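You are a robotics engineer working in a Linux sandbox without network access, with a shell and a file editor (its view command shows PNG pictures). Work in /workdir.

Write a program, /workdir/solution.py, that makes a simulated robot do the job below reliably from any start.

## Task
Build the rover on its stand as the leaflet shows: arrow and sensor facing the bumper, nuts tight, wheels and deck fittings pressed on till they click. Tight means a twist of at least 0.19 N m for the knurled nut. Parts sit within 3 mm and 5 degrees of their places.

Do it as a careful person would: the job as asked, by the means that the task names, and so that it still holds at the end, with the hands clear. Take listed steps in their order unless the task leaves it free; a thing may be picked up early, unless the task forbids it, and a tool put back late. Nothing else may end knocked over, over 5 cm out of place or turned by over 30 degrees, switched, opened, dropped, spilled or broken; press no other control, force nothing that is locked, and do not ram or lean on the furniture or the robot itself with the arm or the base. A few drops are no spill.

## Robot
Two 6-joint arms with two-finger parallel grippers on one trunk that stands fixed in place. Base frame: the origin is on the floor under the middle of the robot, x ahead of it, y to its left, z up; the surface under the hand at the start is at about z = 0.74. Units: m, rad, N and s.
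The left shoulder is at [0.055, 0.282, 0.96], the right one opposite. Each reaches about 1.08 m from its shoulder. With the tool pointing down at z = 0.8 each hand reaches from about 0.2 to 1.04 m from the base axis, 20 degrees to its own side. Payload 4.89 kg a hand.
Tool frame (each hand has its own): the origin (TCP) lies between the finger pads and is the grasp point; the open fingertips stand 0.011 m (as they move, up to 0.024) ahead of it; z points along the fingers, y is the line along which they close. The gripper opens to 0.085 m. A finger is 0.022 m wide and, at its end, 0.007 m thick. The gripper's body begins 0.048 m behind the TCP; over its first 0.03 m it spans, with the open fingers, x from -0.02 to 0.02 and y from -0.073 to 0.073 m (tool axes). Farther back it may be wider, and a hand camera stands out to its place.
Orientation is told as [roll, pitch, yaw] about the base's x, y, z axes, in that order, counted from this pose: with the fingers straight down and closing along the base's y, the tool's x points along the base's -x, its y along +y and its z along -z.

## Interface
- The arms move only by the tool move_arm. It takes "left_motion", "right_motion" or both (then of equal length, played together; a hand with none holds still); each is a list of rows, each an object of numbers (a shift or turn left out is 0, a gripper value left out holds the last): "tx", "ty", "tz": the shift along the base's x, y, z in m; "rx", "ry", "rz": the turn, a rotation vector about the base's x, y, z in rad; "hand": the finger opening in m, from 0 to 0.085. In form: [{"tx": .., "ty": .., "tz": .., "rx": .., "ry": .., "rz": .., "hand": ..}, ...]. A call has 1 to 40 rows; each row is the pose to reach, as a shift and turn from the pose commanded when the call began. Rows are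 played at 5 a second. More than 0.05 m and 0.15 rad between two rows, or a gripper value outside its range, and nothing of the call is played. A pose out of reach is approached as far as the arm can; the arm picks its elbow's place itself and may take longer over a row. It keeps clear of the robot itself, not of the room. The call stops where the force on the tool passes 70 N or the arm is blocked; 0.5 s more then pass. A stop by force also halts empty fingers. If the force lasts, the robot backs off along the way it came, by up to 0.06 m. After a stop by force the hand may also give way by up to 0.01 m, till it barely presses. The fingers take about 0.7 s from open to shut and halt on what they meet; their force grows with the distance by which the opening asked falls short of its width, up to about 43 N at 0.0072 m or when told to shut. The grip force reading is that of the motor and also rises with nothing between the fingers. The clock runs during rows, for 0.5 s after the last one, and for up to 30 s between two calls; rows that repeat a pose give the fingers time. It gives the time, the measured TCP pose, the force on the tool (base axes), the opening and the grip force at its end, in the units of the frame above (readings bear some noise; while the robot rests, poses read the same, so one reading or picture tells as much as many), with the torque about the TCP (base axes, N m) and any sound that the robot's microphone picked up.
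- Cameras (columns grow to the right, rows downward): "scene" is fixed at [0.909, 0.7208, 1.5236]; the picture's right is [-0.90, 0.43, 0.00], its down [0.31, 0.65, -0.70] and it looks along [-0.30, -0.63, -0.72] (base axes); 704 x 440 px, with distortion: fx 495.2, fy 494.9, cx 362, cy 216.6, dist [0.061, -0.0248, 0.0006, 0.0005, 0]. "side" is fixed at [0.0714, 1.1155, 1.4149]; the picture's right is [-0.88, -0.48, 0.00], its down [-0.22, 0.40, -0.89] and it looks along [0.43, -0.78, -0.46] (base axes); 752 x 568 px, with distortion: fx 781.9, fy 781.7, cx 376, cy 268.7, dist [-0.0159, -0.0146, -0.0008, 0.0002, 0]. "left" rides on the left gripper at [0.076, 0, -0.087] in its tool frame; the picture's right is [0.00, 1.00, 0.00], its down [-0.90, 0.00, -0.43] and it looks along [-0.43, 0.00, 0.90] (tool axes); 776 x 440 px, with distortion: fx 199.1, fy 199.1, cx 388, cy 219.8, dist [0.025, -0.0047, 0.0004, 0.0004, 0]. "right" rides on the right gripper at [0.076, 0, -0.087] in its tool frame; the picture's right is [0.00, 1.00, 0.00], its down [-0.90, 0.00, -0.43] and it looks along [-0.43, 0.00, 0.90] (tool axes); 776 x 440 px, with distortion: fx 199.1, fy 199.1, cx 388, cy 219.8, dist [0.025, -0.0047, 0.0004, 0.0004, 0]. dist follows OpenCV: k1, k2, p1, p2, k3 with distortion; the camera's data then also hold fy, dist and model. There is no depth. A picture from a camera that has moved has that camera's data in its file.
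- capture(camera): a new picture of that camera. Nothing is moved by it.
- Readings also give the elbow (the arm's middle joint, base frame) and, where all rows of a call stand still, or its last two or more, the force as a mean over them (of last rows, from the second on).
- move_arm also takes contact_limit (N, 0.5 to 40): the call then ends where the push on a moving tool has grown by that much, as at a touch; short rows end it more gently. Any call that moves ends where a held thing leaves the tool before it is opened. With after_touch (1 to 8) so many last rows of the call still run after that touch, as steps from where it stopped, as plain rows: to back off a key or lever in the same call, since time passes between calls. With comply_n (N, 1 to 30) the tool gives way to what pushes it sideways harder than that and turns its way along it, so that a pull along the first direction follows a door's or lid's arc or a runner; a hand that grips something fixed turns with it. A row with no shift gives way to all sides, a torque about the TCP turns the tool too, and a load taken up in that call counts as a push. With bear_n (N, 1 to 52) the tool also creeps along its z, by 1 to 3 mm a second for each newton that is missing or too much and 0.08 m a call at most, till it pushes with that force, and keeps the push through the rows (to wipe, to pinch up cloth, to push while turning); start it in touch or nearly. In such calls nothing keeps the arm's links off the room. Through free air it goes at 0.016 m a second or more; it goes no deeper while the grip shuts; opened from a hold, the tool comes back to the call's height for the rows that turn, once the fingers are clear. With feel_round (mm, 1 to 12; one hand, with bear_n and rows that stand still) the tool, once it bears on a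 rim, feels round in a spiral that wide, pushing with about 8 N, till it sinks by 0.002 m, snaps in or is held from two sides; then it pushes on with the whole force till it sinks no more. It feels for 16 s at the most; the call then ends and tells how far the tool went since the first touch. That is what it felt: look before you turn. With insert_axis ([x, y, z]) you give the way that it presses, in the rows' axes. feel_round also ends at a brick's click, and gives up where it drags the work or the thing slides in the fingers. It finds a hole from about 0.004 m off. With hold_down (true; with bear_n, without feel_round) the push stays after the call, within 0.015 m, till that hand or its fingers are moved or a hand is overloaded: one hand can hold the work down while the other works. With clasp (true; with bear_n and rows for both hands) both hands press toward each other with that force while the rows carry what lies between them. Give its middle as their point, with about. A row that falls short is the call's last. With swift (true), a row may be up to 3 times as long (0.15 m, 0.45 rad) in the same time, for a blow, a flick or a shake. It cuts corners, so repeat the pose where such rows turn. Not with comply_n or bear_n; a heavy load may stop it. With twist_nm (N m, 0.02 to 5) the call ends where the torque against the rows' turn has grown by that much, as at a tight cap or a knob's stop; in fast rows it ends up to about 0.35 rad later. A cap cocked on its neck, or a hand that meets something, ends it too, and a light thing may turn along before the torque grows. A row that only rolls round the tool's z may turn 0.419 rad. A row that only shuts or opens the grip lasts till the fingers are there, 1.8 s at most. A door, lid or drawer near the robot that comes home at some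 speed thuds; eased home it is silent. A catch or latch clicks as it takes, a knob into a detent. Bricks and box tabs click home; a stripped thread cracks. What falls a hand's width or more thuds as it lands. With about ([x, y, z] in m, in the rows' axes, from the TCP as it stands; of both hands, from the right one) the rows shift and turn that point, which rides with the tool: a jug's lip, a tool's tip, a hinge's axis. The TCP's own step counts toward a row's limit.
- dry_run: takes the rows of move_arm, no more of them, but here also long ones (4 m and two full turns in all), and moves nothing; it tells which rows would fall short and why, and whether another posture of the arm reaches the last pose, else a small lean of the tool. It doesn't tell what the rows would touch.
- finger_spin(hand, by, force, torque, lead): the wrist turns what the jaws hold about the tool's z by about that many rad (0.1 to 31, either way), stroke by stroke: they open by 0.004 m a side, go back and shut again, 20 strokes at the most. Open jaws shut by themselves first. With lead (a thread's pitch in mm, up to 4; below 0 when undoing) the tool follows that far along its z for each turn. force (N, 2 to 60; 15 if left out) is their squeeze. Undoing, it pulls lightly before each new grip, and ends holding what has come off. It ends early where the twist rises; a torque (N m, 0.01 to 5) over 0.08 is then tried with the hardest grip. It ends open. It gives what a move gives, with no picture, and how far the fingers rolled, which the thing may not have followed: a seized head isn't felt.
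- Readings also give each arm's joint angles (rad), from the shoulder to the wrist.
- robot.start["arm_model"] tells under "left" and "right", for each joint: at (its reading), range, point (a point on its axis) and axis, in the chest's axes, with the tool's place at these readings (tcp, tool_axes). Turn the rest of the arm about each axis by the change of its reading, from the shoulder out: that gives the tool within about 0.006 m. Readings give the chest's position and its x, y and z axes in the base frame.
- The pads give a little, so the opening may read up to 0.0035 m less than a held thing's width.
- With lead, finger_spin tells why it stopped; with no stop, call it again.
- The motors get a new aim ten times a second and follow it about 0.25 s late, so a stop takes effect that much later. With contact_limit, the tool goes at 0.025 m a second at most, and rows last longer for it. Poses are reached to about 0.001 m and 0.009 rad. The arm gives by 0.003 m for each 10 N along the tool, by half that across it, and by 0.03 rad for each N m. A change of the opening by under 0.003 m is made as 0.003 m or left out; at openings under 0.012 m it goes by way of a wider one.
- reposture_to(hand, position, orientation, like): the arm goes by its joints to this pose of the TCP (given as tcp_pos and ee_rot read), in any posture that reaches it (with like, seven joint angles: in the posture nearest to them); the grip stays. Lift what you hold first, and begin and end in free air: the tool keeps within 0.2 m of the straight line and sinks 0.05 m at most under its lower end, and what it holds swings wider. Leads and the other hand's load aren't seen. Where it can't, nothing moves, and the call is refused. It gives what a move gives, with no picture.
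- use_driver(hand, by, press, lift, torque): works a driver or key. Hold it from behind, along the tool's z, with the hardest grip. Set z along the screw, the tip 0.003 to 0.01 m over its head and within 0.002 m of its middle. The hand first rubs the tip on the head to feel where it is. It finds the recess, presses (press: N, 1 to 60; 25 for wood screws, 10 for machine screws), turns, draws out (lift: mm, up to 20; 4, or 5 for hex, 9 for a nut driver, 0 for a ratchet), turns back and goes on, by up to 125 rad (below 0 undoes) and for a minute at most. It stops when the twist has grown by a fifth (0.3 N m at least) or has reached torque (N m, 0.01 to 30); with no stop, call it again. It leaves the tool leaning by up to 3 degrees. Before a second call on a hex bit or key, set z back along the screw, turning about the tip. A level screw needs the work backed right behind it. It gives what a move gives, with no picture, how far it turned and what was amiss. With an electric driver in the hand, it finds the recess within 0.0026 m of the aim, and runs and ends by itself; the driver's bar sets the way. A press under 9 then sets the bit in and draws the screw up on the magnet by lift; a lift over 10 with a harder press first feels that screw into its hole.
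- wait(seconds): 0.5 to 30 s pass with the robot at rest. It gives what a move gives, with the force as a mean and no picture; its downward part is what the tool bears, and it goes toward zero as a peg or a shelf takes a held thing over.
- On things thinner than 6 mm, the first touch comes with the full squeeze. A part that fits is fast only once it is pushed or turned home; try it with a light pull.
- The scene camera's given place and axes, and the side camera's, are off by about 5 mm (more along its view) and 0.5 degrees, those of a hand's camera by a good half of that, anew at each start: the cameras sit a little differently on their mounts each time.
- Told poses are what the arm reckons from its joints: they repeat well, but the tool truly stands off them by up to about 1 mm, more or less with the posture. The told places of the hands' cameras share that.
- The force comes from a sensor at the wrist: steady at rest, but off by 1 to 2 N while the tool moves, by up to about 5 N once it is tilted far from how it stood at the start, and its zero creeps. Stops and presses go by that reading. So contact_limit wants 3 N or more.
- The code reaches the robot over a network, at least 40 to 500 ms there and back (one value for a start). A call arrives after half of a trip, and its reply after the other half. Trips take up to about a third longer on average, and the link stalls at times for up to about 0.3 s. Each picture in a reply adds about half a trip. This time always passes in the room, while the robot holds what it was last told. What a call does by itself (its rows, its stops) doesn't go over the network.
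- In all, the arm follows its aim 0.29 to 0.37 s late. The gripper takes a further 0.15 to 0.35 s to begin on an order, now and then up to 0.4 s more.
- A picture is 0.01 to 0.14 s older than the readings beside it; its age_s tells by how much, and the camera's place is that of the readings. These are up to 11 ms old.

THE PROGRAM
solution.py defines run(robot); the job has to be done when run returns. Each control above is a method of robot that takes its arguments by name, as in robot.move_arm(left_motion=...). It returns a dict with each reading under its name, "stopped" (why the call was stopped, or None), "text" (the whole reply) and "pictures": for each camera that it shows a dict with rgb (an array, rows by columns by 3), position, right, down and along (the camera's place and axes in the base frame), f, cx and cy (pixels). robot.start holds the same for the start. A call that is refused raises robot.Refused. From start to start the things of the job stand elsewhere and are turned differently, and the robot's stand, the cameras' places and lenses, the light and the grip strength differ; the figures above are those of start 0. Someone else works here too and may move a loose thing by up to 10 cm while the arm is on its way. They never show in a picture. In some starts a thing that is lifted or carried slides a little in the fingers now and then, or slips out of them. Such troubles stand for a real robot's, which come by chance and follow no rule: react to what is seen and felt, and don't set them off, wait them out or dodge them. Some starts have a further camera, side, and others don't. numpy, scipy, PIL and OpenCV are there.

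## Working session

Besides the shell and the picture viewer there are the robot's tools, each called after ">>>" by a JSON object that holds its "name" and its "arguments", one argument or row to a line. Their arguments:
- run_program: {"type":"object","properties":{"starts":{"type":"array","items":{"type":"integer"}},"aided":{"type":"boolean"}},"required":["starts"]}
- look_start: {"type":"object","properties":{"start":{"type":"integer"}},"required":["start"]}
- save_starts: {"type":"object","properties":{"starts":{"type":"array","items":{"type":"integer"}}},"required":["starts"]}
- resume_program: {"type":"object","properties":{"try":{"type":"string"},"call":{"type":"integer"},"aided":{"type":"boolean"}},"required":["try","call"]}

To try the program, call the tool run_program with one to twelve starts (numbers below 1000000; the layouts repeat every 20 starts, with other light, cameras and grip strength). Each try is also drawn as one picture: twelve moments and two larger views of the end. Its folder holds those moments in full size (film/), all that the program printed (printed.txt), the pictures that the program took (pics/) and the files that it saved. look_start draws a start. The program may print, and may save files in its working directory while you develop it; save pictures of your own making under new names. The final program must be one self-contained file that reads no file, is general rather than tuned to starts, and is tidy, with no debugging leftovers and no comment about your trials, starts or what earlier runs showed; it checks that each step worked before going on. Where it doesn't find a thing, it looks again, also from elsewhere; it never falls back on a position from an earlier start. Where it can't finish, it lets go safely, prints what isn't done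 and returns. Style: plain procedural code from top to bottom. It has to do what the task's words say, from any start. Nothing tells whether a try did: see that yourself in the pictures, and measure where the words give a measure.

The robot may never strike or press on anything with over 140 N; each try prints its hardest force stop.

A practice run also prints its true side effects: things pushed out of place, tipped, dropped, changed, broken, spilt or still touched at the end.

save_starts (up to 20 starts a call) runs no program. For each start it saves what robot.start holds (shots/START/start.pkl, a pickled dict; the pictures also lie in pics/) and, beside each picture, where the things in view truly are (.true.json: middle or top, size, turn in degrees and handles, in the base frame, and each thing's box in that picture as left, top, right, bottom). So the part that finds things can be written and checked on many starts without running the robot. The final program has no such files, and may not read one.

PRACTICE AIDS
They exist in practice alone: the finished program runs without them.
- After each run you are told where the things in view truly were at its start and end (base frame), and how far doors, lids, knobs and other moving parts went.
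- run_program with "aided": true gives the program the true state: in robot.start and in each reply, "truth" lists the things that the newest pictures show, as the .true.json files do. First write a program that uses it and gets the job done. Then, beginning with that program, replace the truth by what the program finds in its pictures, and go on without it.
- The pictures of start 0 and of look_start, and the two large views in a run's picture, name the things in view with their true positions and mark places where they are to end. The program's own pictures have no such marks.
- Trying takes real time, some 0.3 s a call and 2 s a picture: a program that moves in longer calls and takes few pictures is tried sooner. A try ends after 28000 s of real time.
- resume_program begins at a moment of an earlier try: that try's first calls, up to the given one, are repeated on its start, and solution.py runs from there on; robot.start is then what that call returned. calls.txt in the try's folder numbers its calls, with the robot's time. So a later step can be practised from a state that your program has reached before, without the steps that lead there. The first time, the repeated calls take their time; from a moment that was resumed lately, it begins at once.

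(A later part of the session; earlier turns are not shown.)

```bash
cd /workdir; cat src/a_head.py src/b_shapes.py src/c_arm.py
```

```text
from itertools import product

import cv2
import numpy as np
from scipy.ndimage import gaussian_filter, maximum_filter
from scipy.spatial.transform import Rotation

MM = 0.001
X, Y, Z = np.eye(3)
TABLE = 0.74
WOOD = np.array([185, 152, 108])

# The materials' colours in hundredths: how often each brightness of SHADES comes up, the redness and the
# yellowness at that brightness, and the spread of these two. "floor" is the bench and the card trays.
SHADES = (3.0, 3.6, 4.1, 4.5, 4.9, 5.25, 5.6)
COLOURS = {
    "floor": [(1, 4, 10, 34, 41, 9, 1), (26, 31, 25, 23, 21, 13, 3), (17, 50, 42, 37, 35, 25, 6), (4, 7)],
    "black": [(35, 45, 16, 4, 0, 0, 0), (10, 7, 3, 6, 6, 5, 4), (9, 5, 0, 6, 7, 6, 4), (6, 8)],
    "grey": [(8, 12, 25, 33, 20, 2, 0), (8, 7, 7, 6, 4, 3, 2), (8, 7, 7, 5, 2, 1, 0), (6, 10)],
    "white": [(0, 0, 7, 22, 20, 38, 13), (10, 10, 16, 17, 9, 5, 0), (14, 22, 28, 29, 13, 7, -2), (4, 6)],
    "steel": [(0, 3, 8, 19, 38, 22, 10), (8, 10, 12, 15, 9, 4, 1), (12, 20, 25, 26, 13, 5, 1), (5, 7)],
    "red": [(3, 17, 44, 30, 5, 1, 0), (91, 136, 124, 100, 56, 30, 10), (-3, 14, 17, 9, 4, 2, 1), (16, 6)],
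    "yellow": [(1, 8, 13, 19, 48, 10, 1), (45, 41, 30, 26, 16, 11, 2), (21, 92, 136, 134, 114, 55, 10), (4, 20)],
    "brass": [(0, 10, 45, 25, 8, 9, 3), (68, 55, 41, 35, 21, 11, 0), (33, 88, 121, 105, 83, 69, 2), (5, 17)],
    "orange": [(0, 4, 24, 52, 15, 4, 1), (79, 81, 76, 61, 44, 29, 5), (57, 75, 122, 140, 72, 32, 10), (6, 20)],
    "green": [(2, 13, 50, 27, 5, 2, 1), (-50, -79, -64, -25, -12, 0, 1), (40, 70, 63, 52, 32, 15, 10), (25, 12)],
    "teal": [(3, 15, 39, 37, 6, 0, 0), (-35, -88, -115, -106, -46, -20, -5), (21, 12, 5, 3, 6, 4, 3), (20, 5)],
    "blue": [(5, 10, 11, 36, 25, 10, 3), (-10, -23, -37, -60, -35, -7, -2), (-25, -48, -62, -71, -49, -20, -5), (13, 11)],
}
FLOOR = 0


# ---------------------------------------------------------------- poses (4 x 4 matrices)

def pose(at=(0, 0, 0), turn=(0, 0, 0)):
    """Pose from a place and either a rotation vector or a rotation matrix."""
    out = np.eye(4)
    out[:3, :3] = turn if np.ndim(turn) == 2 else Rotation.from_rotvec(turn).as_matrix()
    out[:3, 3] = at
    return out


def inverse(frame):
    return pose(-frame[:3, :3].T @ frame[:3, 3], frame[:3, :3].T)


def apply(frame, points):
    return np.asarray(points) @ frame[:3, :3].T + frame[:3, 3]


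def shifted(frame, by):
    return pose(frame[:3, 3] + by, frame[:3, :3])


def nudged(frame, step):
    """The frame shifted by step[:3] and turned about its own origin by step[3:], in base axes."""
    return pose(frame[:3, 3] + step[:3], Rotation.from_rotvec(step[3:]).as_matrix() @ frame[:3, :3])


def turn_about(point, turn):
    """The pose that turns things about a point by a rotation vector."""
    return pose(point, turn) @ pose(-np.asarray(point))


def step_between(start, end):
    turn = Rotation.from_matrix(end[:3, :3] @ start[:3, :3].T).as_rotvec()
    return np.r_[end[:3, 3] - start[:3, 3], turn]


def length(vector):
    return float(np.linalg.norm(vector))


def unit(vectors):
    return vectors / np.maximum(np.linalg.norm(vectors, axis=-1, keepdims=True), 1e-12)


def angle(a, b):
    return float(np.arccos(np.clip(unit(a) @ unit(b), -1, 1)))


# ---------------------------------------------------------------- shapes (given in mm)

def solid(colour, low, high, is_round=False):
    """A convex solid between two rings of corners: its planes and its edges."""
    low, high = np.array(low, float) * MM, np.array(high, float) * MM
    n = len(low)
    this, following = np.arange(n), np.roll(np.arange(n), -1)
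    middle = (low.mean(0) + high.mean(0)) / 2
    cap = np.cross(low[1] - low[0], low[2] - low[1])
    normals = unit(np.vstack([np.cross(low[following] - low, high - low), cap, cap]))
    anchors = np.vstack([low, low[0], high[0]])
    normals *= np.sign(((anchors - middle) * normals).sum(1))[:, None]
    return {"colour": list(COLOURS).index(colour), "normals": normals, "offsets": (normals * anchors).sum(1),
            "corners": np.vstack([low, high]),
            "starts": np.vstack([low, high, low[following]]),
            "ends": np.vstack([low[following], high[following], high[following]]),
            "faces": np.c_[np.tile(this, 3), np.r_[np.full(n, n), np.full(n, n + 1), following]],
            "smooth": np.r_[np.zeros(2 * n, bool), np.full(n, is_round)]}


def prism(colour, outline, span, axis=2, is_round=False, taper=1.0):
    """An outline drawn out along one axis; the outline's coordinates are the two next axes."""
    outline = np.array(outline, float)
    centre = outline.mean(0)
    rings = [np.roll(np.c_[centre + (outline - centre) * scale, np.full(len(outline), level)], axis - 2, 1)
             for scale, level in zip((1.0, taper), span)]
    return solid(colour, *rings, is_round)


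def box(colour, *spans):
    """A box from three spans; a single number stands for a span of that much to either side."""
    x, y, z = [(-span, span) if np.isscalar(span) else span for span in spans]
    return prism(colour, [(x[0], y[0]), (x[1], y[0]), (x[1], y[1]), (x[0], y[1])], z)


def rod(colour, radius, span, at=(0, 0), axis=2, end_radius=None):
    turns = np.linspace(0, 2 * np.pi, 12 if radius < 5 else 20 if radius < 15 else 36, endpoint=False)
    outline = at + np.c_[np.cos(turns), np.sin(turns)] * radius / np.cos(turns[1] / 2) ** 0.5
    return prism(colour, outline, span, axis, True, (end_radius or radius) / radius)


def placed(part, frame):
    """A solid carried into another frame."""
    normals = part["normals"] @ frame[:3, :3].T
    return dict(part, normals=normals, offsets=part["offsets"] + normals @ frame[:3, 3],
                **{key: apply(frame, part[key]) for key in ("corners", "starts", "ends")})


def depths(shape, points):
    """How far each point lies outside each solid of the shape (below 0: inside)."""
    return np.maximum.reduceat(points @ shape["normals"].T - shape["offsets"], shape["first"], 1)


def skin_points(part, spacing):
    """Points spread over the faces of one solid, with their normals."""
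    points, normals = [], []
    for normal, offset in zip(part["normals"], part["offsets"]):
        corners = part["corners"][np.abs(part["corners"] @ normal - offset) < 1e-6]
        along = unit(corners[1] - corners[0])
        axes = np.array([along, np.cross(normal, along)])
        flat = corners @ axes.T
        lines = []
        for low, high in zip(flat.min(0), flat.max(0)):
            count = int((high - low) / spacing + 0.5) or 1
            lines.append(low + (high - low) * (np.arange(count) + 0.5) / count)
        grid = np.stack(np.meshgrid(*lines), -1).reshape(-1, 2) @ axes + normal * offset
        grid = grid[(grid @ part["normals"].T - part["offsets"]).max(1) < 1e-6]
        points.append(grid)
        normals.append(np.tile(normal, (len(grid), 1)))
    return np.vstack(points), np.vstack(normals)


def make_shape(solids, spacing=2.0):
    """Join solids into one shape with points on its edges and on its skin."""
    def joined(key):
        return np.concatenate([part[key] for part in solids])

    first = np.cumsum([0] + [len(part["offsets"]) for part in solids])[:-1]
    starts, runs = joined("starts"), joined("ends") - joined("starts")
    counts = np.maximum(1, np.round(np.linalg.norm(runs, axis=1) / (spacing * MM))).astype(int)
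    edge = np.repeat(np.arange(len(starts)), counts)
    share = np.concatenate([(np.arange(count) + 0.5) / count for count in counts])
    corners = joined("corners")
    centre = (corners.min(0) + corners.max(0)) / 2
    shape = {"solids": solids, "normals": joined("normals"), "offsets": joined("offsets"), "first": first,
             "colours": np.array([part["colour"] for part in solids]), "corners": corners, "centre": centre,
             "radius": np.linalg.norm(corners - centre, axis=1).max(), "spacing": spacing * MM,
             "edge points": starts[edge] + runs[edge] * share[:, None], "edge ways": unit(runs)[edge],
             "edge faces": np.vstack([part["faces"] + at for part, at in zip(solids, first)])[edge],
             "edge smooth": joined("smooth")[edge],
             "edge solid": np.repeat(np.arange(len(solids)), [len(part["starts"]) for part in solids])[edge]}
    skins = [skin_points(part, 1.5 * spacing * MM) for part in solids]
    points, normals = (np.vstack(column) for column in zip(*skins))
    colours = np.repeat(shape["colours"], [len(skin[0]) for skin in skins])
    outer = depths(shape, points + normals * 0.02 * MM).min(1) > 0
    shape.update({"skin": points[outer], "skin normals": normals[outer], "skin colours": colours[outer]})
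    return shape


def cast(shape, origins, ways):
    """Where rays first meet the shape (in lengths of their ways; inf for a miss), and on which solid."""
    slope = ways @ shape["normals"].T
    slope[np.abs(slope) < 1e-12] = 1e-12
    reach = (shape["offsets"] - origins @ shape["normals"].T) / slope
    enter = np.maximum.reduceat(np.where(slope < 0, reach, -np.inf), shape["first"], -1)
    leave = np.minimum.reduceat(np.where(slope > 0, reach, np.inf), shape["first"], -1)
    enter[(enter > leave) | (leave < 0)] = np.inf
    return enter.min(-1), enter.argmin(-1)


def chassis_solids():
    """Chassis on its stand. Origin: top middle of the plate; x points away from the bumper."""
    solids = [box("red", 88, 55.2, (-3, 0)), box("black", (-98.7, -88), 49, (4, 15.2)),
              box("red", (-88, -85.4), 45, (0, 12)), box("black", 88.6, 41.7, (-25, -3))]
    for end in (1, -1):
        axle, post = end * 53.5, (end * 78, 0)
        solids += [rod("steel", 6, (0, 27), post), rod("steel", 3, (27, 41.3), post),
                   rod("steel", 3, (41.3, 44.5), post, end_radius=2),
                   box("red", (axle - 16.5, axle + 16.5), 2.8, (0, 11)),
                   box("red", (end * 16.7, end * 19.3), 10, (0, 6)),
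                   box("red", 10, (end * 36, end * 38.6), (0, 6)),
                   box("black", 15.2, (end * 55.3, end * 61.2), (-25, 0))]
        for side in (1, -1):
            solids.append(box("red", (axle - 16.4, axle + 16.4), (side * 53.3, side * 55.8), (0, 7.8)))
            solids += [box("red", (axle + wall * 13.8, axle + wall * 16.4), (side * 29, side * 53.3), (0, 7.8))
                       for wall in (1, -1)]
    return solids


def deck_solids():
    """Origin: middle of the top face; the arrow points along -x."""
    face = (-0.5, 0.05)
    return [box("white", 88.1, 28.1, (-8, 0)), prism("red", [(-53.4, -10), (-53.4, 10), (-64.7, 0)], face),
            rod("black", 3.2, face, (78, 0)), rod("black", 3.2, face, (-78, 0)),
            rod("black", 2.9, face, (44, 17)), rod("black", 4.9, face, (44, -15)),
            box("black", (12.7, 17.3), 7.9, face), box("black", (-13.3, -8.7), 15.9, face),
            box("black", (-45, -35), 5, face)]


def bin_solids():
    """The bin beside the trays, with its cloth."""
    return [box("grey", 158, (side * 119, side * 124), (0, 85)) for side in (1, -1)] + [
        box("grey", (end * 153, end * 158), 124, (0, 85)) for end in (1, -1)] + [
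        box("grey", 153, 119, (0, 3)), rod("blue", 90, (3, 62), (-5, 10), end_radius=70)]


SHAPES = {
    "chassis": make_shape(chassis_solids(), 3),
    "deck": make_shape(deck_solids()),
    "bin": make_shape(bin_solids(), 8),
    # In the bin's frame: the walls beside and behind it.
    "walls": make_shape([box("floor", (-900, 300), (-250, -124), (0, 900)),
                         box("floor", (200, 300), (-250, 1200), (0, 900))], 200),
    "leaflet": make_shape([prism("white", [(0, 0), (257, 148.5), (256.5, 149.4), (0, 1)], (-210, 210), axis=1)], 10),
    # Trays: the origin lies between the outer faces of the two gearboxes; y points the shafts' way.
    "left tray": make_shape([box("floor", (-92.5, 167), (-70, 230), (-8.7, 0))], 6),
    "right tray": make_shape([box("floor", (-167, 92.5), (-70, 230), (-8.7, 0)),
                              box("floor", (-149.5, -101.5), (-55, 215.5), (0, 9))], 6),
    # Motor and wheel: y is the axle, pointing away from the rover.
    "motor": make_shape([box("yellow", 12.65, (-21.2, 0), 12.65), rod("steel", 12.6, (-43.6, -21.2), axis=1),
                         rod("black", 12.3, (-47.5, -43.6), axis=1), rod("brass", 4.1, (0, 7.6), axis=1),
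                         rod("steel", 2.3, (7.6, 17), axis=1), rod("steel", 2.3, (17, 20), axis=1, end_radius=1)]),
    "wheel": make_shape([rod("black", 27.85, (-8.3, 8.3), axis=1), rod("white", 18.8, (-8.8, 8.8), axis=1),
                         rod("blue", 8.9, (8.8, 10), axis=1), rod("black", 2.7, (-8.85, -8), axis=1)], 3),
    "battery": make_shape([box("blue", 15.4, 34.3, 11.9)], 3),
    "nut": make_shape([rod("brass", 12.4, (-1.9, 7.5)), rod("brass", 5.7, (-7.5, -1.9)),
                       rod("black", 3.3, (-7.55, 7.55))], 1.5),
    # Deck fittings: the origin comes to lie on the deck's top, z points up.
    "board": make_shape([box("black", 18.1, 24.1, (0, 10)), box("green", 18.1, 24.1, (10, 11.6)),
                         box("steel", (-5.8, 6.2), (11.5, 24.8), (11.6, 17.6)),
                         box("black", (-5.9, 6.5), (-9, 3.4), (11.6, 12.6)),
                         rod("steel", 2.8, (11.6, 16.5), (-9.7, -16.8)), rod("steel", 2.8, (11.6, 16.5), (-2.6, -16.8)),
                         box("black", (11, 15), 7.5, (-7.2, 0)), box("black", (-15, -11), 15.5, (-7.2, 0))]),
    "sensor": make_shape([box("teal", 7.75, 7.75, (0, 42.3)), box("teal", (-5.6, 8.4), 22.5, (42.3, 64.9)),
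                          box("teal", 4.7, 4.7, (-7.2, 0))]
                         + [rod(colour, radius, span, (side * 12, 53.6), axis=0) for side in (1, -1)
                            for colour, radius, span in (("steel", 8, (-13.9, -5.6)), ("black", 6.3, (-14, -13)))]),
    "antenna": make_shape([rod("black", 6.3, (0, 24)), rod("black", 3.8, (24, 78.5), end_radius=2.6),
                           rod("black", 2.7, (-7.2, 0))]),
    "beacon": make_shape([rod("black", 4.4, (-7.2, 0)), rod("black", 9.3, (0, 5.2)), rod("orange", 9.05, (5.2, 22.5)),
                          rod("orange", 9.05, (22.5, 25.7), end_radius=7),
                          rod("orange", 7, (25.7, 27.8), end_radius=3)], 1.5),
}

# The turns that leave a part looking the same: their axis and their number.
SYMMETRY = {"motor": (Y, 4), "battery": (Z, 2), "wheel": (Y, 360), "nut": (Z, 360), "antenna": (Z, 360), "beacon": (Z, 360)}


def twins(kind, at):
    """All the poses in which a part looks as it does in this one."""
    axis, count = SYMMETRY.get(kind, (Z, 1))
    return at @ np.array([pose(turn=axis * 2 * np.pi * number / count) for number in range(count)])


def nearest_twin(kind, at, like):
    options = twins(kind, at)
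    return options[np.argmax((options[:, :3, :3] * like[:3, :3]).sum((1, 2)))]


def fingertip(opening):
    """How far the fingertips stand ahead of the TCP; the fingers swing forward as they shut."""
    return np.sqrt(0.0575 ** 2 - (opening / 2 - 0.0055) ** 2) - 0.033


def gripper_shape(opening, whole=True):
    """The gripper in its tool frame; not whole: only what its own camera can see."""
    key = ("gripper", round(opening / MM), whole)
    if key not in SHAPES:
        half, tip = key[1] / 2, fingertip(opening) / MM
        knuckle = (63 + min(7, half * 0.3), -64 - half * 0.61)
        solids = [prism("black", [(-30, -48), (30, -48), (42, -80), (36, -97), (-36, -97), (-42, -80)], (-19, 19), 0)]
        for side in (1, -1):
            link = [(half + 2, tip - 38), (half + 13.5, tip - 38), (half + 32, tip - 47),
                    (knuckle[0], knuckle[1] + 4), (knuckle[0] - 4, knuckle[1] - 6), (8, -85)]
            link = cv2.convexHull(np.float32(link) * np.float32([side, 1]))[:, 0]
            solids += [box("black", 11, (side * half, side * (half + 7)), (tip - 38, tip)),
                       box("black", 11, (side * (half + 7), side * (half + 13.5)), (tip - 40, tip - 6.5)),
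                       prism("black", link, (-19, 19), 0)]
        solids.append(rod("black", 38, (-170, -97)))
        if whole:
            solids += [box("black", (62, 99), 22, (-118, -81)), box("black", (35, 70), 10, (-128, -100)),
                       box("black", (-56, -30), 22, (-123, -81)), rod("black", 42, (-240, -170))]
        SHAPES[key] = make_shape(solids, 4)
    return SHAPES[key]


# ---------------------------------------------------------------- moving the arms

HANDS = {"left": 1, "right": -1}
OTHER = {"left": "right", "right": "left"}
DOWN = np.diag([-1.0, 1.0, -1.0])
CAMERA_MOUNT = pose((0.0763, 0, -0.0868), unit(np.array([[0, 1, 0], [-0.9028, 0, -0.4301], [-0.4301, 0, 0.9028]])).T)
OPEN = 0.085


def upright(at, spin=0.0, lean=(0, 0, 0)):
    """A tool pose: fingers down, spun about the vertical, then leaned by a rotation vector."""
    return pose(at, (Rotation.from_rotvec(lean) * Rotation.from_rotvec(Z * spin)).as_matrix() @ DOWN)


def read_tool(job, hand):
    reply = job["reply"]
    turn = Rotation.from_euler("xyz", reply[hand + "_ee_rot"]).as_matrix() @ DOWN
    return pose(reply[hand + "_tcp_pos"], turn)


def read_force(job, hand):
    return np.array(job["reply"][hand + "_force"])


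def read_opening(job, hand):
    return job["reply"][hand + "_opening"]


def arm_frames(model, joints):
    """Points and axes of the joints, and the tool's pose, for these joint angles."""
    carried, points, axes = pose(model["chest"]), [], []
    for point, axis, change in zip(model["point"], model["axis"], joints - model["at"]):
        points.append(apply(carried, point))
        axes.append(carried[:3, :3] @ axis)
        turn = cv2.Rodrigues(axis * change)[0]
        carried = carried @ pose(point - turn @ point, turn)
    return np.array(points), np.array(axes), carried @ pose(model["tcp"], model["tool_axes"].T)


def solve_joints(model, goal, joints):
    """Joint angles near the given ones that bring the tool to the goal, or None."""
    for _ in range(12):
        points, axes, tool = arm_frames(model, joints)
        error = step_between(tool, goal)
        if length(error) < 1e-3:
            free = model["range"][:, 1] > model["range"][:, 0]
            room = np.minimum(joints - model["range"][:, 0], model["range"][:, 1] - joints)
            bent = joints[3] > 0.3 and abs(np.sin(joints[5])) > 0.3
            return joints if bent and room[free].min() > 0.08 else None
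        jacobian = np.c_[np.cross(axes, tool[:3, 3] - points), axes].T
        step = jacobian.T @ np.linalg.solve(jacobian @ jacobian.T + 1e-5 * np.eye(6), error)
        joints = joints + step * min(1.0, 0.6 / np.abs(step).max())
    return None


def spin_and_lean(model, tool):
    """Undo upright(); the spin is counted the way round that the wrist can follow."""
    lean = unit(np.cross(-Z, tool[:3, 2])) * angle(-Z, tool[:3, 2])
    level = Rotation.from_rotvec(-lean).as_matrix() @ tool[:3, :3] @ DOWN
    out = tool[:3, 3] - 0.24 * tool[:3, 2] - model["point"][0]
    bearing = np.arctan2(out[1], out[0]) + np.sign(model["point"][0, 1]) * 0.2
    return bearing + (np.arctan2(level[1, 0], level[0, 0]) - bearing + np.pi) % (2 * np.pi) - np.pi, lean


def way_between(model, start, goal, stride=0.045, turn_stride=0.13):
    """Evenly spaced tool poses along the straight way to the goal, the goal included."""
    ends = [np.hstack([tool[:3, 3], *spin_and_lean(model, tool)]) for tool in (start, goal)]
    change = ends[1] - ends[0]
    count = int(max(length(change[:3]) / stride, (abs(change[3]) + length(change[4:])) / turn_stride)) + 1
    stages = [ends[0] + change * (i + 1) / count for i in range(count)]
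    return [upright(stage[:3], stage[3], stage[4:]) for stage in stages]


def joints_at(job, hand, goal):
    """The arm's joint angles at a tool pose, or None if it is out of reach."""
    model = job[hand]["model"]
    joints = model["at"]
    for tool in way_between(model, arm_frames(model, joints)[2], goal, 0.4, 1.0):
        joints = solve_joints(model, tool, joints) if joints is not None else None
    return joints


def rows_for(aim, tools):
    return [dict(zip(("tx", "ty", "tz", "rx", "ry", "rz"), map(float, step_between(aim, tool)))) for tool in tools]


def call(job, control, **arguments):
    """Run one control of the robot, keep its readings and count the clicks it heard."""
    job["reply"] = getattr(job["robot"], control)(**arguments)
    for line in job["reply"]["text"].splitlines():
        if line.startswith("heard"):
            job["clicks"] += line.count("snap") + line.count("click")
    return job["reply"]


def correct_aim(job, hand):
    """Keep the record of the commanded pose true to where the unloaded tool stands."""
    error = step_between(job[hand]["aim"], read_tool(job, hand))
    is_off = length(error[:3]) > 1.8 * MM or length(error[3:]) > 0.012
    job[hand]["aim"] = nudged(job[hand]["aim"], error * (1.0 if is_off else 0.25))
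    return not is_off


def play(job, hand, tools, opening=None, **options):
    """Lead the tool through these poses. Returns False if it was stopped on the way."""
    arm = job[hand]
    while tools:
        rows = rows_for(arm["aim"], tools[:40])
        count = next((i for i, row in enumerate(rows) if length([row["rx"], row["ry"], row["rz"]]) > 2.4), len(rows))
        if opening is not None:
            rows[0]["hand"], opening = float(opening), None
        start, arm["aim"] = arm["aim"], tools[count - 1]
        if call(job, "move_arm", **{hand + "_motion": rows[:count]}, **options)["stopped"]:
            line, tool = unit(arm["aim"][:3, 3] - start[:3, 3]), read_tool(job, hand)
            on_line = shifted(start, line * ((tool[:3, 3] - start[:3, 3]) @ line))
            near = np.abs(step_between(on_line, tool)).max() < 0.01
            arm["aim"] = on_line if near else tool
            return False
        tools = tools[count:]
    return True


def move(job, hand, goal, opening=None, stride=0.045):
    """Go straight to a pose in free air. Returns whether the tool is there."""
    for _ in range(3):
        if not play(job, hand, way_between(job[hand]["model"], job[hand]["aim"], goal, stride), opening):
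            return False
        if correct_aim(job, hand):
            return True
    return False


def slide(job, hand, goal, stride, **options):
    """Go straight to a pose slowly, where the tool may touch something. Returns False if stopped."""
    return play(job, hand, way_between(job[hand]["model"], job[hand]["aim"], goal, stride), **options)


def set_fingers(job, hand, opening):
    call(job, "move_arm", **{hand + "_motion": [{"hand": float(min(opening, OPEN))}]})
```

```bash
cd /workdir; cat src/d_pictures.py src/e_fit.py src/f_find.py
```

```text
# ---------------------------------------------------------------- pictures

def likeness_table():
    """For each of 64 x 64 x 64 colours, how well it goes with each material (log odds; 0 at the best)."""
    red, green, blue = np.log(np.mgrid[2:256:4, 2:256:4, 2:256:4] + 16.0)
    brightness, densities = (red + green + blue) / 3, []
    for *curves, spread in COLOURS.values():
        share, redness, yellowness = (np.interp(brightness, SHADES, curve) for curve in curves)
        off = ((100 * (red - green) - redness) / spread[0]) ** 2 + ((100 * (green - blue) - yellowness) / spread[1]) ** 2
        densities.append(0.0003 + (share + 0.1) / np.prod(spread) / (1 + off / 6) ** 4)
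    return np.float32(np.log(np.stack(densities, -1) / np.max(densities, 0)[..., None]))


LIKENESS = likeness_table()


def colour_likeness(rgb):
    cell = np.clip(rgb / 4, 0, 63).astype(int)
    return LIKENESS[cell[..., 0], cell[..., 1], cell[..., 2]]


def colours_at(view, pixels):
    """The picture's colours at a grid of pixels, with the camera's colour cast taken out."""
    return cv2.remap(view["image"], np.float32(pixels), None, cv2.INTER_CUBIC) * view["balance"]


def project(view, points):
    """Pixels of points that are given in the camera's axes."""
    lens = view["lens"]
    k1, k2, p1, p2 = lens.get("dist", (0, 0, 0, 0))[:4]
    depth = np.maximum(points[..., 2], 1e-3)
    x, y = points[..., 0] / depth, points[..., 1] / depth
    square = np.minimum(x * x + y * y, 6)
    bulge = 1 + square * (k1 + k2 * square)
    return np.stack([lens["cx"] + lens["f"] * (x * bulge + 2 * p1 * x * y + p2 * (square + 2 * x * x)),
                     lens["cy"] + lens.get("fy", lens["f"]) * (y * bulge + 2 * p2 * x * y + p1 * (square + 2 * y * y))], -1)


def in_picture(view, points):
    pixels = project(view, points)
    return (points[..., 2] > 0.03) & (pixels > 6).all(-1) & (pixels < np.array(view["image"].shape[1::-1]) - 7).all(-1)


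def camera_pose(job, view):
    arm = job[view["hand"]]
    return shifted(view["told"] @ arm["mount"], arm["shift"])


def tool_pose(job, view):
    return shifted(view["told"] @ inverse(CAMERA_MOUNT), job[view["hand"]]["shift"])


def own_gripper(job, view):
    return {"shape": gripper_shape(view["opening"], whole=False), "pose": tool_pose(job, view)}


def make_view(job, hand, picture):
    axes = Rotation.from_matrix(np.array([picture["right"], picture["down"], picture["along"]]).T).as_matrix()
    return {"hand": hand, "told": pose(picture["position"], axes), "opening": read_opening(job, hand),
            "lens": picture, "balance": job[hand]["balance"],
            "image": cv2.GaussianBlur(np.float32(picture["rgb"]), (0, 0), 0.6)}


def balance_colours(job, hand, views):
    """Set a camera's colour balance by the bench, which fills most of the space in front of the robot."""
    bench = np.stack(np.mgrid[0.4:0.85:0.01, -0.35:0.45:0.01, TABLE:TABLE + 1], -1).reshape(-1, 3)
    colours = []
    for view in views:
        points = apply(inverse(camera_pose(job, view)), bench)
        columns, rows = project(view, points[in_picture(view, points) & (points[:, 1] < 0)]).astype(int).T
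        colours.append(view["image"][rows, columns])
    red, green, blue = np.vstack(colours).T + 1
    wood = (red > green) & (green > blue) & (red < 2.5 * blue) & (green > np.median(green))
    job[hand]["balance"][:] = WOOD / np.median([red[wood], green[wood], blue[wood]], axis=1)


# ---------------------------------------------------------------- fitting a shape to the edges in pictures

def nearest_hit(things, origin, ways):
    """Where rays from one point first meet any of the things, and the colour they meet there."""
    reach, colour = np.full(len(ways), np.inf), np.full(len(ways), FLOOR)
    directions = unit(ways)
    for thing in things:
        shape, local = thing["shape"], inverse(thing["pose"])
        out = apply(thing["pose"], shape["centre"]) - origin
        near = np.flatnonzero(out @ out - np.maximum(directions @ out, 0) ** 2 < shape["radius"] ** 2)
        if len(near):
            hit, solids = cast(shape, apply(local, origin), ways[near] @ local[:3, :3].T)
            first = hit < reach[near]
            reach[near[first]], colour[near[first]] = hit[first], shape["colours"][solids[first]]
    return reach, colour


def visible_edges(job, thing, view, others):
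    """The edge points of a thing that a view should show, with the colours on their two sides."""
    shape, camera = thing["shape"], camera_pose(job, view)
    eye = apply(inverse(thing["pose"]), camera[:3, 3])
    facing = (shape["normals"] @ eye > shape["offsets"])[shape["edge faces"]]
    chosen = np.flatnonzero(np.where(shape["edge smooth"], facing[:, 0] != facing[:, 1], facing.any(1)))
    chosen = chosen[in_picture(view, apply(inverse(camera) @ thing["pose"], shape["edge points"][chosen]))]
    rays = shape["edge points"][chosen] - eye
    aside = unit(np.cross(rays, shape["edge ways"][chosen])) * 0.25 * MM
    rays = np.vstack([rays + aside, rays - aside])
    reach, solids = cast(shape, eye, rays)
    other_reach, other_colour = nearest_hit(others + [own_gripper(job, view)], camera[:3, 3],
                                            rays @ thing["pose"][:3, :3].T)
    colours = np.where(reach < other_reach + 0.01, shape["colours"][solids], other_colour).reshape(2, -1)
    own = (np.isfinite(reach) & (solids == np.tile(shape["edge solid"][chosen], 2))).reshape(2, -1)
    clear = own.any(0) & (np.minimum(reach, other_reach).reshape(2, -1).min(0) > 0.975)
    return {"chosen": chosen[clear], "colours": colours[:, clear], "own": own[:, clear]}


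def edge_errors(job, thing, view, edges, reach):
    """Look across each edge for its image, up to reach pixels away.

    Returns the points, their errors in pixels, how these change as the points move, and their weights.
    """
    shape, to_camera = thing["shape"], inverse(camera_pose(job, view))
    points = apply(thing["pose"], shape["edge points"][edges["chosen"]])
    ways = shape["edge ways"][edges["chosen"]] @ thing["pose"][:3, :3].T
    pixels = project(view, apply(to_camera, points))
    slopes = np.stack([project(view, apply(to_camera, points + axis * 1e-5)) - pixels for axis in (X, Y, Z)], -1) / 1e-5
    along = np.einsum("nij,nj->ni", slopes, ways)
    stretch = np.linalg.norm(along, axis=1) * shape["spacing"]
    along = unit(along)
    across = np.c_[along[:, 1], -along[:, 0]]
    side = np.cross(points - inverse(to_camera)[:3, 3], ways)
    across *= np.sign(np.einsum("ni,nij,nj->n", across, slopes, side))[:, None]

    offsets = np.arange(-reach - 2, reach + 2.01, 0.25)
    line = pixels[:, None] + across[:, None] * offsets[:, None]
    profile = sum(colours_at(view, line + along[:, None] * shift) for shift in (-0.7, 0, 0.7)) / 3
    contrast = np.linalg.norm(profile[:, 10:-4] - profile[:, 4:-10], axis=2)
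    low, middle, high = contrast[:, :-2], contrast[:, 1:-1], contrast[:, 2:]
    likeness = colour_likeness(profile)
    rows = np.arange(len(points))
    first, second = (likeness[rows, :, colours] for colours in edges["colours"])
    after, before = np.s_[:, 16:], np.s_[:, :-16]
    differ = edges["colours"][0] != edges["colours"][1]
    agreement = np.where(differ[:, None], (first - second)[after] - (first - second)[before] - 2,
                         np.minimum(first[after], first[before]) + 2)
    agreement = 1 / (1 + np.exp(-np.clip(agreement, -20, 20)))
    strength = np.clip((middle - 6) / 20, 0, 1) * agreement * ((middle >= low) & (middle >= high))
    best = (strength * middle ** 0.5 * np.exp(-(offsets[8:-8] / reach) ** 2)).argmax(1)
    low, middle, high = low[rows, best], middle[rows, best], high[rows, best]
    errors = offsets[8:-8][best] + 0.25 * np.clip((low - high) / (2 * (low - 2 * middle + high) - 1e-9), -1, 1)
    worth = np.minimum(stretch / 2, 1) * np.where(differ, 1, 0.5 if reach < 2.5 else 0.05)
    return {"points": points, "errors": errors, "slopes": np.einsum("ni,nij->nj", across, slopes),
            "weights": worth * strength[rows, best] / (1 + (2.5 * errors / reach) ** 2) ** 2,
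            "expected": worth * differ, "found": strength[rows, best] * np.exp(-errors ** 2 / 2)}


def pose_slopes(terms, about):
    return np.c_[terms["slopes"], np.cross(terms["points"] - about, terms["slopes"])]


def fit_edges(job, thing, views, others, leeway, axes=np.eye(3), reaches=(3, 2, 1.5)):
    """Move a thing onto its edges in the views; leeway: how far it may be off, along and about the axes.

    Returns the new pose and the share of the outline that was found.
    """
    start, thing = thing["pose"], dict(thing)
    scale = np.kron(np.eye(2), axes.T) / np.array(leeway)[:, None]
    prior, found, expected = scale.T @ scale, 0, 0
    for reach in reaches:
        seen = [(view, visible_edges(job, thing, view, others)) for view in views]
        for _ in range(2):
            matrix, vector, found, expected = prior.copy(), prior @ step_between(thing["pose"], start), 0, 0
            for view, edges in seen:
                if len(edges["chosen"]):
                    terms = edge_errors(job, thing, view, edges, reach)
                    slopes = pose_slopes(terms, thing["pose"][:3, 3])
                    matrix += slopes.T @ (slopes * terms["weights"][:, None])
                    vector += slopes.T @ (terms["errors"] * terms["weights"])
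                    found += terms["found"] @ terms["expected"]
                    expected += terms["expected"].sum()
            thing["pose"] = nudged(thing["pose"], np.linalg.solve(matrix, vector))
    return thing["pose"], found / (expected + 3)


def fit_camera(job, hand, things, views):
    """Find how a hand's camera really sits, from views of things at rest out of many directions."""
    arm = job[hand]
    for reach in (6, 6, 5, 4, 3, 3, 2, 2, 1.5, 1.5):
        matrix = np.diag(np.tile([1e4, 1e4, 1e4, 100, 100, 100], len(things) + 1).astype(float))
        vector = np.zeros(len(matrix))
        for number, thing in enumerate(things):
            columns = np.r_[0:6, 6 * number + 6:6 * number + 12]
            for view in views:
                edges = visible_edges(job, thing, view, [other for other in things if other is not thing])
                if len(edges["chosen"]):
                    terms, camera = edge_errors(job, thing, view, edges, reach), camera_pose(job, view)
                    slopes = np.c_[-pose_slopes(terms, camera[:3, 3]) @ np.kron(np.eye(2), camera[:3, :3]),
                                   pose_slopes(terms, thing["pose"][:3, 3])]
                    matrix[np.ix_(columns, columns)] += slopes.T @ (slopes * terms["weights"][:, None])
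                    vector[columns] += slopes.T @ (terms["errors"] * terms["weights"])
        steps = np.linalg.solve(matrix, vector).reshape(-1, 6)
        arm["mount"] = arm["mount"] @ pose(steps[0, :3], steps[0, 3:])
        for thing, step in zip(things, steps[1:]):
            thing["pose"] = nudged(thing["pose"], step)


# ---------------------------------------------------------------- finding things

# What to look for: the telling colour, the width of its patch, the sides that may be up, the least match that counts.
ANY_SIDE = [Z, -Z, X, -X, Y, -Y]
LOOKS = {
    "chassis": ("red", 0.1, [Z], 0.65),
    "rover": ("red", 0.1, [Z], 0.65),
    "leaflet": ("white", 0.15, [Z], 0.4),
    "bin": ("blue", 0.15, [Z], 0.4),
    "deck": ("white", 0.05, [Z], 0.8),
    "motor": ("yellow", 0.02, [Z, Y], 0.6),
    "wheel": ("black", 0.03, [Z, Y, -Y], 0.6),
    "battery": ("blue", 0.03, [Z, X, Y], 0.7),
    "sensor": ("teal", 0.02, ANY_SIDE, 0.55),
    "board": ("green", 0.03, ANY_SIDE, 0.55),
    "beacon": ("orange", 0.016, [Z, X, X + Z], 0.6),
    "nut": ("brass", 0.02, [Z, -Z, X, X + Z], 0.6),
    "antenna": ("black", 0.008, [Z, X], 0.45),
}
STANDING = ("chassis", "rover", "leaflet", "bin")


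def make_thing(kind, at):
    return {"kind": kind, "shape": SHAPES[kind], "pose": at}


def centre_of(thing):
    return apply(thing["pose"], thing["shape"]["centre"])


def without(things, *left_out):
    return [thing for thing in things if not any(thing is other for other in left_out)]


def views_of(job, views, thing, count):
    """The views that show a thing best: near ones with much of it in sight, from differing directions."""
    skin, options = thing["shape"]["skin"], []
    points = apply(thing["pose"], skin[::len(skin) // 30 + 1])
    for view in views:
        camera = camera_pose(job, view)
        rays = points - camera[:3, 3]
        shown = in_picture(view, rays @ camera[:3, :3]) & (nearest_hit([own_gripper(job, view)], camera[:3, 3], rays)[0] > 1)
        if shown.mean() > 0.3:
            options.append((view, rays.mean(0), shown.mean() ** 3))
    chosen = []
    while options and len(chosen) < count:
        merits = [min([angle(ray, other[1]) + 0.1 for other in chosen] + [0.6]) * share / (ray @ ray)
                  for _, ray, share in options]
        chosen.append(options.pop(int(np.argmax(merits))))
    return [view for view, _, _ in chosen]


def make_patch(job, view, centre, radius, others):
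    """A small picture round a point: what each material gains there over what is known to lie behind."""
    camera = camera_pose(job, view)
    out = centre - camera[:3, 3]
    right = unit(np.cross(camera[:3, 1], out))
    frame = pose(camera[:3, 3], np.c_[right, np.cross(unit(out), right), unit(out)])
    half = min(radius / length(out), 1.2)
    size = int(np.clip(2.4 * half * view["lens"]["f"], 24, 96))
    steps = ((np.arange(size) + 0.5) / size * 2 - 1) * half
    rays = np.stack([*np.meshgrid(steps, steps), np.ones((size, size))], -1) @ frame[:3, :3].T
    likeness = colour_likeness(colours_at(view, project(view, rays @ camera[:3, :3]))).reshape(size * size, -1)
    depth, known = nearest_hit(others + [own_gripper(job, view)], camera[:3, 3], rays.reshape(-1, 3))
    expected = np.maximum(likeness[np.arange(len(known)), known], likeness[:, FLOOR])
    depth[~in_picture(view, rays.reshape(-1, 3) @ camera[:3, :3])] = 0
    return {"from base": inverse(frame), "scale": size / half / 2, "size": size, "depth": depth,
            "gain": np.clip(likeness - np.maximum(expected, -4)[:, None], -3, 3) / 3}


def colour_match(shape, poses, patches):
    """For each pose, how well the colours in the patches bear it out: 1 at the best, below 0 for not at all."""
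    stride = len(shape["skin"]) // 400 + 1
    skin, normals, colours = (shape[key][::stride] for key in ("skin", "skin normals", "skin colours"))
    total = np.zeros(len(poses))
    for patch in patches:
        seen = np.float32(patch["from base"] @ poses)
        points = seen[:, :3, :3] @ np.float32(skin.T) + seen[:, :3, 3:]
        facing = np.float32(unit(-np.einsum("nij,ni->nj", seen[:, :3, :3], seen[:, :3, 3]))) @ np.float32(normals.T)
        cell = points[:, :2] * (patch["scale"] / points[:, 2:]) + patch["size"] / 2
        cell = np.clip(cell, 0, patch["size"] - 1).astype(np.int32)
        cell = cell[:, 1] * patch["size"] + cell[:, 0]
        shown = (facing > 0) & (points[:, 2] < patch["depth"][cell] + 4 * MM)
        total += (patch["gain"][cell, colours] * facing * shown).sum(1)
    sunk = np.maximum(TABLE - 3 * MM - (poses[:, 2, :3] @ skin.T).min(1) - poses[:, 2, 3], 0)
    return total * 4 / len(skin) / max(len(patches), 1) - sunk / 0.03


def resting(kind, centre, up, yaw):
    """The pose of a thing with its middle at a point and one of its own directions pointing up."""
    level = Rotation.from_rotvec(unit(np.cross(up, Z) + 1e-9 * X) * angle(up, Z))
    turn = (Rotation.from_rotvec(Z * yaw) * level).as_matrix()
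    return pose(centre - turn @ SHAPES[kind]["centre"], turn)


def set_on_table(kind, at):
    return shifted(at, Z * (TABLE - apply(at, SHAPES[kind]["corners"])[:, 2].min()))


def climb(job, shape, poses, patches, spread, rounds, axes=np.eye(3)):
    """Improve poses by random trials that spread along and about the axes; each round keeps so many of them."""
    scores = colour_match(shape, poses, patches)
    for number, count in enumerate(rounds):
        poses, tries = poses[np.argsort(-scores)[:count]], min(400 // count, 50)
        trials = np.repeat(poses, tries, 0)
        steps = job["random"].normal(size=(len(trials), 6)) * spread * 0.12 ** (number / (len(rounds) - 1))
        steps[::tries] = 0
        centres = trials[:, :3, :3] @ shape["centre"] + trials[:, :3, 3] + steps[:, :3] @ axes.T
        trials[:, :3, :3] = Rotation.from_rotvec(steps[:, 3:] @ axes.T).as_matrix() @ trials[:, :3, :3]
        trials[:, :3, 3] = centres - trials[:, :3, :3] @ shape["centre"]
        scores = colour_match(shape, trials, patches).reshape(-1, tries)
        poses, scores = trials[np.arange(len(poses)) * tries + scores.argmax(1)], scores.max(1)
    return poses[np.argsort(-scores)]


def refined(job, thing, views, others, patches, leeway, axes=np.eye(3)):
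    """A thing fitted to its edges, with its "match" to the views: about 1 for a good one."""
    at, outline = fit_edges(job, thing, views, others, leeway, axes)
    return dict(thing, pose=at, match=outline + colour_match(thing["shape"], at[None], patches)[0] / 2)


def patches_round(job, thing, views, others):
    return [make_patch(job, view, centre_of(thing), 1.3 * thing["shape"]["radius"] + 0.015, others) for view in views]


def best_fit(job, guess, views, others):
    """The best fit of a thing near a guessed pose, whichever way it lies."""
    kind, shape, centre = guess["kind"], guess["shape"], centre_of(guess)
    views = views_of(job, views, guess, 5)
    patches = patches_round(job, guess, views, others)
    stride, tip = 2.5 * MM + 0.08 * shape["radius"], 0.05 if kind == "deck" else 0.25
    spread, leeway = np.array([stride, stride, stride, tip, tip, 0.2]), [0.005] * 3 + [0.3] * 3
    if kind in STANDING:
        spread[2:5], leeway = 0, [0.01, 0.01, 0.001, 0.002, 0.002, 0.2]
    yaws = np.linspace(-0.4, 0.4, 9) if kind == "leaflet" else np.arange(24) * np.pi / 12
    poses = [resting(kind, centre + job["random"].normal(size=3) * spread[:3] / 2, up, yaw)
             for up in LOOKS[kind][2] for yaw in yaws]
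    poses = climb(job, shape, np.array(poses), patches, spread, (40, 24, 14, 9, 6, 4, 3, 3, 2))
    starts = [guess["pose"]] if "match" in guess else []
    least = max(0.12, 0.6 * colour_match(shape, poses, patches)[0])
    if least > 0.12:
        half_turns = [turn_about(shape["centre"], axis * np.pi) for axis in (X, Y, Z)]
        turned = [at for at in poses[0] @ half_turns if kind != "leaflet" and (at[2, 2] > 0 or tip > 0.1 and spread[2])]
        turned = [climb(job, shape, at[None], patches, spread / 2, (1,) * 6)[0] for at in turned]
        starts += [at for at in [*poses, *turned] if colour_match(shape, at[None], patches)[0] > least]
    if kind == "battery":
        starts = [at if at[2, 2] > 0 else at @ pose(turn=Y * np.pi) for at in starts]
    fits = [refined(job, dict(guess, pose=at), views, others, patches, leeway) for at in starts]
    return max(fits, key=lambda fit: fit["match"] - 0.08 * (kind == "nut" and fit["pose"][2, 2] < -0.5),
               default=dict(guess, match=0))


def is_found(fit):
    return fit["match"] > LOOKS[fit["kind"]][3]


def colour_map(job, views, colour, grid):
    """For each point of a grid, the share of the views that show this colour there."""
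    total, count = np.zeros(grid.shape[:2]), np.full(grid.shape[:2], 1.0)
    for view in views:
        points = apply(inverse(camera_pose(job, view)), grid)
        weight = (in_picture(view, points) & (points[..., 1] < 0.07 * points[..., 2])) / (points ** 2).sum(-1)
        likeness = colour_likeness(colours_at(view, project(view, points)))
        own = likeness[..., list(COLOURS).index(colour)]
        total += weight * np.clip((own - likeness[..., FLOOR]) / 3, 0, 1) * np.exp(own / 2)
        count += weight
    return total / count


def level_grid(middle, half, height, pitch):
    x, y = np.meshgrid(np.arange(-half[0], half[0], pitch), np.arange(-half[1], half[1], pitch), indexing="ij")
    return np.stack([middle[0] + x, middle[1] + y, np.full(x.shape, TABLE + height)], -1)


def likely_spots(job, kind, views, others, middle, half):
    """Points in an area where a patch of the kind's colour and size lies, the likeliest first."""
    colour, width = LOOKS[kind][:2]
    pitch, spots = max(3 * MM, width / 10), []
    standing_height = centre_of(make_thing(kind, set_on_table(kind, np.eye(4))))[2] - TABLE
    for height in (standing_height,) if kind in STANDING else (0.018, 0.042, 0.068):
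        grid = level_grid(middle, half, height, pitch)
        share = colour_map(job, views, colour, grid)
        merit = gaussian_filter(share, 0.3 * width / pitch) - gaussian_filter(share, width / pitch)
        peaks = (merit == maximum_filter(merit, int(1.5 * width / pitch))) & (merit > 0.03)
        peaks[peaks] = gaps(others, grid[peaks]) > 2 * MM
        spots += zip(merit[peaks], grid[peaks])
    chosen = []
    for _, point in sorted(spots, key=lambda spot: -spot[0]):
        if all(length(point - other) > 0.03 for other in chosen):
            chosen.append(point)
    return chosen


def find(job, kind, views, others, middle, half, count=1):
    """Up to count things of a kind in an area, besides the others that are known; the surest first."""
    found, misses, apart = [], 0, max(0.7 * SHAPES[kind]["radius"], 0.02)

    def is_new(point):
        return all(length((point - centre_of(thing))[:2]) > apart for thing in found)

    for spot in filter(is_new, likely_spots(job, kind, views, others, middle, half)):
        fit = best_fit(job, make_thing(kind, resting(kind, spot, Z, 0)), views, others)
        if is_found(fit) and is_new(centre_of(fit)):
            found.append(fit)
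        else:
            misses += 1
        if misses > count + 3 or sum(thing["match"] > LOOKS[kind][3] + 0.25 for thing in found) >= count:
            break
    return sorted(found, key=lambda thing: -thing["match"])[:count]
```

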